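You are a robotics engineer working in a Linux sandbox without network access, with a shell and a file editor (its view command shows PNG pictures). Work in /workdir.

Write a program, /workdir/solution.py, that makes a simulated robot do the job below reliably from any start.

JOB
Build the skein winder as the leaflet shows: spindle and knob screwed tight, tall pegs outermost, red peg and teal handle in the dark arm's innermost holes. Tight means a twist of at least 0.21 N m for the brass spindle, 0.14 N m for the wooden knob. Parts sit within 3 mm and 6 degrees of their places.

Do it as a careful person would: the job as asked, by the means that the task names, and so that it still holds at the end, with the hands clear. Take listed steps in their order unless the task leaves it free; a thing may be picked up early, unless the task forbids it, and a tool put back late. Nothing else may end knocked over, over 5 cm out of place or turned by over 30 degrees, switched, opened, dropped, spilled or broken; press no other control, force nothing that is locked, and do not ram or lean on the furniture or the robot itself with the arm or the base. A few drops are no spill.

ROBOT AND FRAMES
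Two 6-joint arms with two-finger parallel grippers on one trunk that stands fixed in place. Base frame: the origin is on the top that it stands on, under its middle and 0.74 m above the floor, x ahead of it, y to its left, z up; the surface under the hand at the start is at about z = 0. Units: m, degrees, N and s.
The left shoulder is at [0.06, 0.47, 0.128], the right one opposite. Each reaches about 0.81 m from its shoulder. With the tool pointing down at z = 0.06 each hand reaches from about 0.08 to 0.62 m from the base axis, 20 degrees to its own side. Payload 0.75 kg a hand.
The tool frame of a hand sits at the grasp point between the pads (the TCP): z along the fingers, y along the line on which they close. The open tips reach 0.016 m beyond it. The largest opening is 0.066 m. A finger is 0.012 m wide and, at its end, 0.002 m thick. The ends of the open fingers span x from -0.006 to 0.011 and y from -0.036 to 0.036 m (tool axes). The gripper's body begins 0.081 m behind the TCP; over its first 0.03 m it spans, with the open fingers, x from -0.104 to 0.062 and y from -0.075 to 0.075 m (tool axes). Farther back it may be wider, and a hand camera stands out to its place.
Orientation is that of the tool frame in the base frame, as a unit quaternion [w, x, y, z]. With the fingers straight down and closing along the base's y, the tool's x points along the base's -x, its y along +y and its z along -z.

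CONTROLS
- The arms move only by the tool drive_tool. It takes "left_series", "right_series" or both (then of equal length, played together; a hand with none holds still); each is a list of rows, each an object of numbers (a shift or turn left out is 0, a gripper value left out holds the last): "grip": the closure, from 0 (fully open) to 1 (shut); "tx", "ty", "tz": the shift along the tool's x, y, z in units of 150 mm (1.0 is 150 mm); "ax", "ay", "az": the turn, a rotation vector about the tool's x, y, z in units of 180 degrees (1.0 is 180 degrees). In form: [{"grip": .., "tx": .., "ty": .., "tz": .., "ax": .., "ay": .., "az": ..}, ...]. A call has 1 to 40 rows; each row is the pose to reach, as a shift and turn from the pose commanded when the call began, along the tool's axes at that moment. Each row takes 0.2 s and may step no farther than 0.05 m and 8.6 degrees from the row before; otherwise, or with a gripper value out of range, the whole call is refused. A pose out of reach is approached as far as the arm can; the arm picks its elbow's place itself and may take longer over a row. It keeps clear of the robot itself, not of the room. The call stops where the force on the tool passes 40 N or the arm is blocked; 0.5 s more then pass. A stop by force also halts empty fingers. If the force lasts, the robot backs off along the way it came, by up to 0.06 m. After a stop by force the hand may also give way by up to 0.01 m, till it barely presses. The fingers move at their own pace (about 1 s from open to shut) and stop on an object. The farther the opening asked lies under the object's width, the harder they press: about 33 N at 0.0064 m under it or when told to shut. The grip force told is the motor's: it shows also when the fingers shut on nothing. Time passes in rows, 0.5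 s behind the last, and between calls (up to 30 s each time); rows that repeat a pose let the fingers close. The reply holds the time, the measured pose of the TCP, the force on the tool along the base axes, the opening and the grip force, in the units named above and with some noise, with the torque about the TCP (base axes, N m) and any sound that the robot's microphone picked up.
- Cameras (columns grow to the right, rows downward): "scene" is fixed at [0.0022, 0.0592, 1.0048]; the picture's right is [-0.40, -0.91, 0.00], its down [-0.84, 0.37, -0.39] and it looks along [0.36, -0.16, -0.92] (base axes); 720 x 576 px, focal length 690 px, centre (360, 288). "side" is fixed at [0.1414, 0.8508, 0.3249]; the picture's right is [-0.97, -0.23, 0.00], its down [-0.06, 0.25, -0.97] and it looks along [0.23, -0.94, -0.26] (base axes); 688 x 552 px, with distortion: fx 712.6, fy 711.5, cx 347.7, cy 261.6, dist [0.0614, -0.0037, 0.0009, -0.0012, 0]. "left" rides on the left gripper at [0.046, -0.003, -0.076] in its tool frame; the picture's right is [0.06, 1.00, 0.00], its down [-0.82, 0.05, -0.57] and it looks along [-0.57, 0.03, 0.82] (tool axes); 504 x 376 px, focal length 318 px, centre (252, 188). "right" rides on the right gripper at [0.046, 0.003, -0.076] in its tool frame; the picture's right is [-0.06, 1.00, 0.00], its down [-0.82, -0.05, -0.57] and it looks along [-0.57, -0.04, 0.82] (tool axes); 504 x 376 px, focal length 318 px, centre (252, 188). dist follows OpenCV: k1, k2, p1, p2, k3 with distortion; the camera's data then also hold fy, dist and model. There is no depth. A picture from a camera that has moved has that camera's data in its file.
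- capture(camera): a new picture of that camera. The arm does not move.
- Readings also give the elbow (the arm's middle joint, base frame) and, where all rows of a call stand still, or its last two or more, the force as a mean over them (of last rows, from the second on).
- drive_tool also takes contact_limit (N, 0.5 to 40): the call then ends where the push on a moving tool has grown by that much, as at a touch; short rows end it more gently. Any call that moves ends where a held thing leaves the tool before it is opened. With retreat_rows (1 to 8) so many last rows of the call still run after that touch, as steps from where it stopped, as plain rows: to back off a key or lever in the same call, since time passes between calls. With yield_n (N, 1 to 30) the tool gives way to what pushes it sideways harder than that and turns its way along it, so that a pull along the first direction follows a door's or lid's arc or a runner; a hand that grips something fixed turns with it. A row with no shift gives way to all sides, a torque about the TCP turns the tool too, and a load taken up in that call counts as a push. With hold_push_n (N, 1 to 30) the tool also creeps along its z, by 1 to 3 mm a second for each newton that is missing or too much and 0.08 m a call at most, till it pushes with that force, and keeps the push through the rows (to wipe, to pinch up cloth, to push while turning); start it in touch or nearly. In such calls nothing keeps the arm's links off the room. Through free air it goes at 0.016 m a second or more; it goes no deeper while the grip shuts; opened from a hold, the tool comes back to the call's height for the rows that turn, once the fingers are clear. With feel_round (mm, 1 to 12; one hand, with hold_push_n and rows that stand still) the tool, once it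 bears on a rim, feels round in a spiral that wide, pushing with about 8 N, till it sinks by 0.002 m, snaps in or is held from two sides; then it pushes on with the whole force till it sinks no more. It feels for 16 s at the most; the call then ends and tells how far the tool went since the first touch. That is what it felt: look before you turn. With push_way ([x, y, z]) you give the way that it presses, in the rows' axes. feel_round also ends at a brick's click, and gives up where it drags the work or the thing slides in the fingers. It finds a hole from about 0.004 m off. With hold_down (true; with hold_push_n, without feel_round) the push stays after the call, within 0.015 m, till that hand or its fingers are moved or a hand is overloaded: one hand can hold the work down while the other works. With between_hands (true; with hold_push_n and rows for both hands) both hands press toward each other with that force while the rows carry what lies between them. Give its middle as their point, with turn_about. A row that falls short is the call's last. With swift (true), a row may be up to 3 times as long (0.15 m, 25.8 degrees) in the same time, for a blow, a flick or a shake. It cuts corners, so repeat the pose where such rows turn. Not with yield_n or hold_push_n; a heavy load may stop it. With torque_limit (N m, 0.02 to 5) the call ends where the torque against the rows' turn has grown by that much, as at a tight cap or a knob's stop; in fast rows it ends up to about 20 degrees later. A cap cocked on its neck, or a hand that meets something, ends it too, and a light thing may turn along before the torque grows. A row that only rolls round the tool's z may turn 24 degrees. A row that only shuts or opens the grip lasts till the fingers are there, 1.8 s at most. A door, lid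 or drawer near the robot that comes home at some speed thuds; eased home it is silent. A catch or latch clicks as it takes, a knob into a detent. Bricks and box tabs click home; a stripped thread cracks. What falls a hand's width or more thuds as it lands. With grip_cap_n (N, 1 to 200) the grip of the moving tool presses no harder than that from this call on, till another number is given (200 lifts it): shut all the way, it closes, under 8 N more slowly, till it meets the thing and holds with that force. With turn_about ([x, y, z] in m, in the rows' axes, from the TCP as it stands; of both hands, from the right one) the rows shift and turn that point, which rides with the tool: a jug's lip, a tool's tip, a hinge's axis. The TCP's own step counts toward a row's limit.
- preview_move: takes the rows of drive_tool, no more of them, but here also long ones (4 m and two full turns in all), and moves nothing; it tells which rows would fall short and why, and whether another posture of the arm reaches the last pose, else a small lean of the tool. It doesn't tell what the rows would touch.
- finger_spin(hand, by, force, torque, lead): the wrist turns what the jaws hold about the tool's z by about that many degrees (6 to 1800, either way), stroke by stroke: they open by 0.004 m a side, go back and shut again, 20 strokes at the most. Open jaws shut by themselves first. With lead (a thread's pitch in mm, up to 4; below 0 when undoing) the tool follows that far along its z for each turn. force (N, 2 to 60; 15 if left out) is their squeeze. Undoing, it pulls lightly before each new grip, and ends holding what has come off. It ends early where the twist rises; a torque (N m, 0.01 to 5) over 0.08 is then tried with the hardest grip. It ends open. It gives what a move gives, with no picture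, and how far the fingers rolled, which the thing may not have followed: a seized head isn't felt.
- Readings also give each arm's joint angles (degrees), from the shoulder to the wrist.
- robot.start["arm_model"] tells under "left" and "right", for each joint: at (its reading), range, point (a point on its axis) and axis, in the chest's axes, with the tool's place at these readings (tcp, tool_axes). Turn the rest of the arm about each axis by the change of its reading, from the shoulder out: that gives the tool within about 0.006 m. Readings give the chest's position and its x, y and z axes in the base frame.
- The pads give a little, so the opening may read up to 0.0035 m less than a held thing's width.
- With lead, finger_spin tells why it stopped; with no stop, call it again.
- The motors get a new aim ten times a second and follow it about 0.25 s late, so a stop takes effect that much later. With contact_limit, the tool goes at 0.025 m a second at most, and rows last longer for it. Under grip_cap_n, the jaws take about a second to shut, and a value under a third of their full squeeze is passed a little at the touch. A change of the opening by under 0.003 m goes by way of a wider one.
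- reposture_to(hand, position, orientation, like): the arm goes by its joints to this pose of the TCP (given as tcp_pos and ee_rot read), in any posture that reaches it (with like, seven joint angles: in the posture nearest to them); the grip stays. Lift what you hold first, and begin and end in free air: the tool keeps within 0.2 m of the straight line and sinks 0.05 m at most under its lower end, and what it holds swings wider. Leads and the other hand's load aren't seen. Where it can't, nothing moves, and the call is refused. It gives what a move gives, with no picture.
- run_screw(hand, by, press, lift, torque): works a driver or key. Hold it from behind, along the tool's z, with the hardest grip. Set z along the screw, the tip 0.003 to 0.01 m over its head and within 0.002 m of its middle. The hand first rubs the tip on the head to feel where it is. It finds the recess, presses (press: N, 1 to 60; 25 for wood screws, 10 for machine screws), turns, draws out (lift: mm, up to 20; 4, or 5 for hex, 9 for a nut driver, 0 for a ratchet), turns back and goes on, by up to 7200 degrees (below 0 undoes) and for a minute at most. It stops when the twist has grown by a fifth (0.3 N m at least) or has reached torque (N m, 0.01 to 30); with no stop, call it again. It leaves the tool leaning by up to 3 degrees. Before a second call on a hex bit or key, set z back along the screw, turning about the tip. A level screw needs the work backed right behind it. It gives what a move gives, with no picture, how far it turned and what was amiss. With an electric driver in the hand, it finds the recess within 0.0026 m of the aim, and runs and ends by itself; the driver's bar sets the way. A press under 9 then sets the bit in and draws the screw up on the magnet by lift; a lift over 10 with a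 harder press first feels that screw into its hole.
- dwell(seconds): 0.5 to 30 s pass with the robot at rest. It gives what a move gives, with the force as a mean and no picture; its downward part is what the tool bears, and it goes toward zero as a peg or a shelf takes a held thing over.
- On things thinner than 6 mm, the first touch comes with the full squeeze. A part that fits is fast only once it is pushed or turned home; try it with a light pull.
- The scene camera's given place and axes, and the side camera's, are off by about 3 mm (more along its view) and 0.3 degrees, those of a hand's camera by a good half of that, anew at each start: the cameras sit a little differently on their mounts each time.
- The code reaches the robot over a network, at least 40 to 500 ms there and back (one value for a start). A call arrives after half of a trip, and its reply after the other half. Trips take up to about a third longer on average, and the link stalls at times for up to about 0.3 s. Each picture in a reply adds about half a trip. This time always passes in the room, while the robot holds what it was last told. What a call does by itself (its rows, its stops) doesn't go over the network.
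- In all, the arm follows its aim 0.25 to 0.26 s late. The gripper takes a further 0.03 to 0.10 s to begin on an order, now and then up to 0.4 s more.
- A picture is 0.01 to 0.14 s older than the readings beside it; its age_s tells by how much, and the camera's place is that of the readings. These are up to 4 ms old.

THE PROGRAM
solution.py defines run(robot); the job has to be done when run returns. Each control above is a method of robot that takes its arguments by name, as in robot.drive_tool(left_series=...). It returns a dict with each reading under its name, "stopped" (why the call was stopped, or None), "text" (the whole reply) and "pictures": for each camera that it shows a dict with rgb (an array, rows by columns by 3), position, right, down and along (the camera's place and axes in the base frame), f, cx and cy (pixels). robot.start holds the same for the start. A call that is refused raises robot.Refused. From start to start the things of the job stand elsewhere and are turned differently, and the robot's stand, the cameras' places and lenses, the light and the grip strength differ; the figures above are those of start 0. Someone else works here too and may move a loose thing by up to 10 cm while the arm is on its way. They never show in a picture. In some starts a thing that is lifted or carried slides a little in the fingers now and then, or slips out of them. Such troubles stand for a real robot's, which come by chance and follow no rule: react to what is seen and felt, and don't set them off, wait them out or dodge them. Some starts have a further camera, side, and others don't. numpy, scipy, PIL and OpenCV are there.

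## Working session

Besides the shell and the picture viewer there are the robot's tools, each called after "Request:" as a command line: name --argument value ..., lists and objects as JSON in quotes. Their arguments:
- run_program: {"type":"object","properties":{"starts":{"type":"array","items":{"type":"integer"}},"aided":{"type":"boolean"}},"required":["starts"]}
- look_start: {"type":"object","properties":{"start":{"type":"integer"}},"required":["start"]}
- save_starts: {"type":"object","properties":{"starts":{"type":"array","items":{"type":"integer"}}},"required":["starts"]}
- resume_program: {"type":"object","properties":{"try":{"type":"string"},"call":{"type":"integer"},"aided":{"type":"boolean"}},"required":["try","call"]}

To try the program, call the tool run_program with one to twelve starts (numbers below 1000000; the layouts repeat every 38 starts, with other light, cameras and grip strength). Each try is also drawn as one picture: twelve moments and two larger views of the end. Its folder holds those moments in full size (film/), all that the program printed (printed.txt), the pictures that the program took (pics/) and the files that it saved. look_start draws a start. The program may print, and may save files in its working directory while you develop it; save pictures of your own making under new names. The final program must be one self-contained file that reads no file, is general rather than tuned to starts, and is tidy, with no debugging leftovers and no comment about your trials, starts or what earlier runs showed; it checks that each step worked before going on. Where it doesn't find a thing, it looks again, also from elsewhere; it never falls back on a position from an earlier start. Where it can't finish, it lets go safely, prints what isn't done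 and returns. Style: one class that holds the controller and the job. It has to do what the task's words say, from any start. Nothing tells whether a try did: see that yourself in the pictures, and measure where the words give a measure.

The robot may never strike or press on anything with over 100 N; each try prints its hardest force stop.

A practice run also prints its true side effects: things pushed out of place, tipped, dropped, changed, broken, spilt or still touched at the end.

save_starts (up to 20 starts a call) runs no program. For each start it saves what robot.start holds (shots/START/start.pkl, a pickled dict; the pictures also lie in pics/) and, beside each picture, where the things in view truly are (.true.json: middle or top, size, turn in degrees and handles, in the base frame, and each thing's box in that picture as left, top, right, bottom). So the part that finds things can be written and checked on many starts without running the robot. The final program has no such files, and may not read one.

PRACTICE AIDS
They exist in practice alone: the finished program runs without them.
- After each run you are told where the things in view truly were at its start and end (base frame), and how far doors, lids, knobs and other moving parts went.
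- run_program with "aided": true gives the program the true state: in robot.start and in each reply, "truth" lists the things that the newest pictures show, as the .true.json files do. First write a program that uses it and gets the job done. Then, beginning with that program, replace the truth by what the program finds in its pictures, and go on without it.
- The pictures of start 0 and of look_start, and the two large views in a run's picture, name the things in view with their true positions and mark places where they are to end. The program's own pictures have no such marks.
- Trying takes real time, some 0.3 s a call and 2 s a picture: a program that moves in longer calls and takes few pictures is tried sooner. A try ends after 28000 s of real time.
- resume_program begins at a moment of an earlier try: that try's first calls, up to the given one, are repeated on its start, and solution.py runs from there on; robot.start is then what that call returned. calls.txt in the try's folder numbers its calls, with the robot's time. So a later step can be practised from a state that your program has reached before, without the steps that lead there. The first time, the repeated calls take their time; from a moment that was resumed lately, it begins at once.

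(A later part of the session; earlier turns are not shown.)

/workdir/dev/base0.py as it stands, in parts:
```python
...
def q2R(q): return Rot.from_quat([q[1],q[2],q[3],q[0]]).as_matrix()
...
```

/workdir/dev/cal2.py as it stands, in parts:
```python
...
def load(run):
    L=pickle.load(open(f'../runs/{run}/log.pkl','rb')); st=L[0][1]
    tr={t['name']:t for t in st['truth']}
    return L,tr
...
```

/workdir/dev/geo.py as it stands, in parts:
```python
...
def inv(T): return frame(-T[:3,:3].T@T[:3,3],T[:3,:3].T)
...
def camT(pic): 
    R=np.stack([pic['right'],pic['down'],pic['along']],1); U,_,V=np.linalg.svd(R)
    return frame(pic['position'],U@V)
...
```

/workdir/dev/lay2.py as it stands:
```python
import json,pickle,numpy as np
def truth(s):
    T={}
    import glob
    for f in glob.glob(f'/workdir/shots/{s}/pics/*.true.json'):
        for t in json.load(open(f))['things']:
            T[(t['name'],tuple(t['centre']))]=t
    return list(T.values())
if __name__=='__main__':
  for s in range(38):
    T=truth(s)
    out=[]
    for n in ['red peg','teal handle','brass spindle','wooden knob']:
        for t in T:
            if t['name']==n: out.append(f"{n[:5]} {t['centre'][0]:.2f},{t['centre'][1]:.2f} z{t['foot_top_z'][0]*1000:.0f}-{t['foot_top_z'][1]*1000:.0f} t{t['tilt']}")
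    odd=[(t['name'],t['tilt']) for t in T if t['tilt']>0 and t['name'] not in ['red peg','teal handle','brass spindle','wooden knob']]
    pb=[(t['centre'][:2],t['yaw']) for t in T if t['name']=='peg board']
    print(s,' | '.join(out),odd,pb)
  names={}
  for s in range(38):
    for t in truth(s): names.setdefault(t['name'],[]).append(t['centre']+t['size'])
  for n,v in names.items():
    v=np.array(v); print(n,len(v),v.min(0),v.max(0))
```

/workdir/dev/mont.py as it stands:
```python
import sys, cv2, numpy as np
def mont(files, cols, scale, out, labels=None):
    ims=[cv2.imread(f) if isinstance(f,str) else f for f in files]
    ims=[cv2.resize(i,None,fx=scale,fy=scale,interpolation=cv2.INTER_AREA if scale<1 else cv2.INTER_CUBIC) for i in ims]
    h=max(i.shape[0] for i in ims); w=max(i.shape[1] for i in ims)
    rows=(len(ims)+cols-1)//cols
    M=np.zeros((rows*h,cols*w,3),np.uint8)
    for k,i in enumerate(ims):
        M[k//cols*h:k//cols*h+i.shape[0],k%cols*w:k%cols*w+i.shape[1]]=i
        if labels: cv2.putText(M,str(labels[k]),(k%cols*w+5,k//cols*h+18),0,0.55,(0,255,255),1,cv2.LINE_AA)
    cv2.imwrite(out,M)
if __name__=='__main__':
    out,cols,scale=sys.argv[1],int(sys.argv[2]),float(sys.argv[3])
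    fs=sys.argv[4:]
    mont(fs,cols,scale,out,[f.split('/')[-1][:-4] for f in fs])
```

```bash
cd /workdir; python3 -c "
import pickle
d=pickle.load(open('shots/0/start.pkl','rb'))
for k,v in d.items():
    if k not in ('pictures','text'): print(k,v)
print({k:v for k,v in d['pictures']['left'].items() if k!='rgb'})
print({k:v for k,v in d['pictures']['scene'].items() if k!='rgb'})
"; ls runs/004_start0/pics runs/005_start0/pics 2>/dev/null | head -50
```

```text
stopped None
t 0.0
left_tcp_pos [0.2883, 0.0001, 0.213]
left_ee_rot [-0.003, 0.003, 1.0, 0.008]
left_ft_force [0.6, -2.4, 0.5]
left_ft_torque [0.07, 0.03, -0.02]
left_gripper_width 0.0657
left_finger_force 0.0
left_joint angles [64.1, 41.4, 0.0, 29.4, 0.0, 110.3, 63.8]
left_elbow [0.1665, 0.2516, 0.3153]
right_tcp_pos [0.3137, -0.3501, 0.2758]
right_ee_rot [-0.004, -0.002, 1.0, -0.003]
right_ft_force [-0.2, -0.5, 1.0]
right_ft_torque [0.0, 0.05, -0.03]
right_gripper_width 0.066
right_finger_force 0.1
right_joint angles [25.4, -13.9, 0.0, 95.8, -0.2, 98.8, 25.2]
right_elbow [0.047, -0.4756, 0.4328]
chest position [0.0001, -0.0, 0.128]
chest axes [[1.0, 0.0004, 0.0], [-0.0004, 1.0, 0.0], [0.0, 0.0, 1.0]]
arm_model {'left': {'at': [64.09, 41.37, 0.0, 29.36, 0.05, 110.3, 63.75], 'range': [[-175.0, 175.0], [-104.0, 70.0], [0.0, 0.0], [2.0, 178.0], [-175.0, 175.0], [-105.0, 126.0], [-175.0, 175.0]], 'point': [[0.06, 0.47, -0.048], [0.06, 0.47, 0.0], [0.06, 0.47, 0.0], [0.1662, 0.2515, 0.1858], [0.2487, 0.0816, 0.2518], [0.2899, -0.0033, 0.2848], [0.289, -0.0016, 0.1801]], 'axis': [[0.0, 0.0, -1.0], [0.8995, 0.437, 0.0], [0.0, 0.0, 0.0], [0.8995, 0.437, 0.0], [-0.4125, 0.8491, -0.33], [0.8996, 0.4368, -0.0008], [0.0086, -0.0158, 0.9998]], 'slides': [False, False, False, False, False, False, False], 'tcp': [0.2883, -0.0001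, 0.0851], 'tool_axes': [[-1.0, 0.0052, 0.0079], [0.0054, 0.9999, 0.0158], [-0.0078, 0.0158, -0.9998]]}, 'right': {'at': [25.39, -13.89, 0.0, 95.84, -0.16, 98.76, 25.19], 'range': [[-175.0, 175.0], [-104.0, 70.0], [0.0, 0.0], [2.0, 178.0], [-175.0, 175.0], [-105.0, 126.0], [-175.0, 175.0]], 'point': [[0.06, -0.47, -0.048], [0.06, -0.47, 0.0], [0.06, -0.47, 0.0], [0.0472, -0.4761, 0.3056], [0.2261, -0.3912, 0.3336], [0.3155, -0.3487, 0.3476], [0.3145, -0.3495, 0.2428]], 'axis': [[0.0, 0.0, 1.0], [-0.4288, 0.9034, 0.0], [0.0, 0.0, 0.0], [-0.4288, 0.9034, 0.0], [0.8945, 0.4246, 0.14], [-0.4285, 0.9035, -0.0027], [-0.0101, -0.0078, -0.9999]], 'slides': [False, False, False, False, False, False, False], 'tcp': [0.3136, -0.3503, 0.1478], 'tool_axes': [[-1.0, -0.0023, 0.0094], [-0.0024, 1.0, -0.0078], [-0.0093, -0.0078, -0.9999]]}}
{'position': array([ 0.2431, -0.0035,  0.2893]), 'right': array([-0.0556,  0.9984,  0.015 ]), 'down': array([0.8204, 0.0372, 0.5706]), 'along': array([ 0.5691,  0.044 , -0.8211]), 'f': 317.7, 'cx': 252.0, 'cy': 188.0, 'age_s': 0.041}
{'position': array([0.0022, 0.0592, 1.0048]), 'right': array([-0.404 , -0.9148,  0.    ]), 'down': array([-0.8414,  0.3716, -0.3924]), 'along': array([ 0.359 , -0.1585, -0.9198]), 'f': 689.5, 'cx': 360.0, 'cy': 288.0, 'age_s': 0.106}
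runs/004_start0/pics:
000_left.json
000_left.png
000_right.json
000_right.png
000_scene.json
000_scene.png
000_side.json
000_side.png
005_left.json
005_left.png
010_left.json
010_left.png
015_left.json
015_left.png
019_left.json
019_left.png
023_left.json
023_left.png
026_left.json
026_left.png
031_left.json
031_left.png
036_right.json
036_right.png
041_right.json
041_right.png
046_right.json
046_right.png
051_right.json
051_right.png
057_left.json
057_left.png

runs/005_start0/pics:
000_left.json
000_left.png
000_right.json
000_right.png
000_scene.json
000_scene.png
000_side.json
000_side.png
003_left.json
003_left.png
008_left.json
008_left.png
013_left.json
013_left.png
018_left.json
```

```bash
cd /workdir/dev; cat > t1.py <<'E'
from cal1 import *
from mont import mont
# how far does the picture's camera pose differ from the last reading?
for run in ('006_start0','006_start4'):
  L=[e for e in pickle.load(open(f'../runs/{run}/log.pkl','rb')) if e[0]=='cap' and e[1] in('left','right')]
  for h in('left','right'):
    A=[];b=[];Rs=[]
    for e in L:
        if e[1]!=h: continue
        C=camT(e[3]['pictures'][h]); R=q2R(e[4][h+'_ee_rot']); p=np.array(e[4][h+'_tcp_pos'])
        A.append(np.c_[R,np.eye(3)]); b.append(C[:3,3]-p); Rs.append(R.T@C[:3,:3])
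    x=np.linalg.lstsq(np.vstack(A),np.concatenate(b),rcond=None)[0]; r=(np.vstack(A)@x-np.concatenate(b))*1000
    m=Rot.from_matrix(Rs).mean()
    print(run,h,(x*1000).round(2),'res',r.std().round(2),abs(r).max().round(2),'rot',m.as_rotvec().round(4),np.degrees((Rot.from_matrix(Rs)*m.inv()).magnitude()).max().round(2))
L=[e for e in pickle.load(open('../runs/009_start0/log.pkl','rb')) if e[0]=='cap']
ims=[(255*(e[3]['pictures']['left']['rgb'][...,::-1]/255)**.6).astype(np.uint8) for e in L[:5]]
print([e[4]['left_gripper_width'] for e in L[:5]])
mont(ims,3,1,'v.png')
from lay2 import truth
for s in (3,19,7,9,34,2,37,6):
    for t in truth(s):
        if t['tilt']>0 or (t['name']=='wooden knob' and s==6): print(s,t)
E
python3 t1.py
```

```text
006_start0 left [ 46.45  -2.83 -76.36   0.64   0.28  -0.58] res 0.12 0.29 rot [-0.4912 -0.4621  1.4584] 0.18
006_start0 right [ 46.53   2.87 -76.14  -0.4   -0.08   0.54] res 0.14 0.33 rot [-0.4684 -0.4986  1.5734] 0.17
006_start4 left [ 46.42  -2.77 -76.15  -0.49   0.68  -0.32] res 0.19 0.82 rot [-0.4898 -0.462   1.4603] 0.4
006_start4 right [ 46.5    2.62 -75.88   0.17  -0.36   0.86] res 0.22 0.64 rot [-0.4681 -0.4981  1.5741] 0.21
[0.0657, 0.0461, 0.026, 0.0129, 0.0001]
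3 {'name': 'teal handle', 'centre': [0.289, -0.021, 0.011], 'size': [0.024, 0.024, 0.067], 'yaw': -4.0, 'tilt': 82, 'foot_top_z': [-0.008, 0.03]}
19 {'name': 'red peg', 'centre': [0.257, -0.415, 0.007], 'size': [0.018, 0.018, 0.048], 'yaw': 34.0, 'tilt': 86, 'foot_top_z': [-0.006, 0.02]}
7 {'name': 'brass spindle', 'centre': [0.298, -0.421, 0.014], 'size': [0.028, 0.027, 0.069], 'yaw': 179.0, 'tilt': 90, 'foot_top_z': [-0.005, 0.032]}
9 {'name': 'brass spindle', 'centre': [0.287, -0.079, 0.014], 'size': [0.028, 0.027, 0.069], 'yaw': 170.0, 'tilt': 90, 'foot_top_z': [-0.006, 0.033]}
34 {'name': 'brass spindle', 'centre': [0.26, -0.404, 0.014], 'size': [0.028, 0.027, 0.069], 'yaw': 169.0, 'tilt': 90, 'foot_top_z': [-0.005, 0.032]}
2 {'name': 'wooden knob', 'centre': [0.189, -0.377, 0.01], 'size': [0.03, 0.03, 0.02], 'yaw': 55.0, 'tilt': 180, 'foot_top_z': [0.0, 0.02]}
37 {'name': 'wooden knob', 'centre': [0.287, -0.418, 0.01], 'size': [0.03, 0.03, 0.02], 'yaw': -129.0, 'tilt': 180, 'foot_top_z': [0.0, 0.02]}
6 {'name': 'wooden knob', 'centre': [0.374, -0.242, 0.028], 'size': [0.03, 0.03, 0.02], 'yaw': 133.0, 'tilt': 0, 'foot_top_z': [0.018, 0.038]}
```

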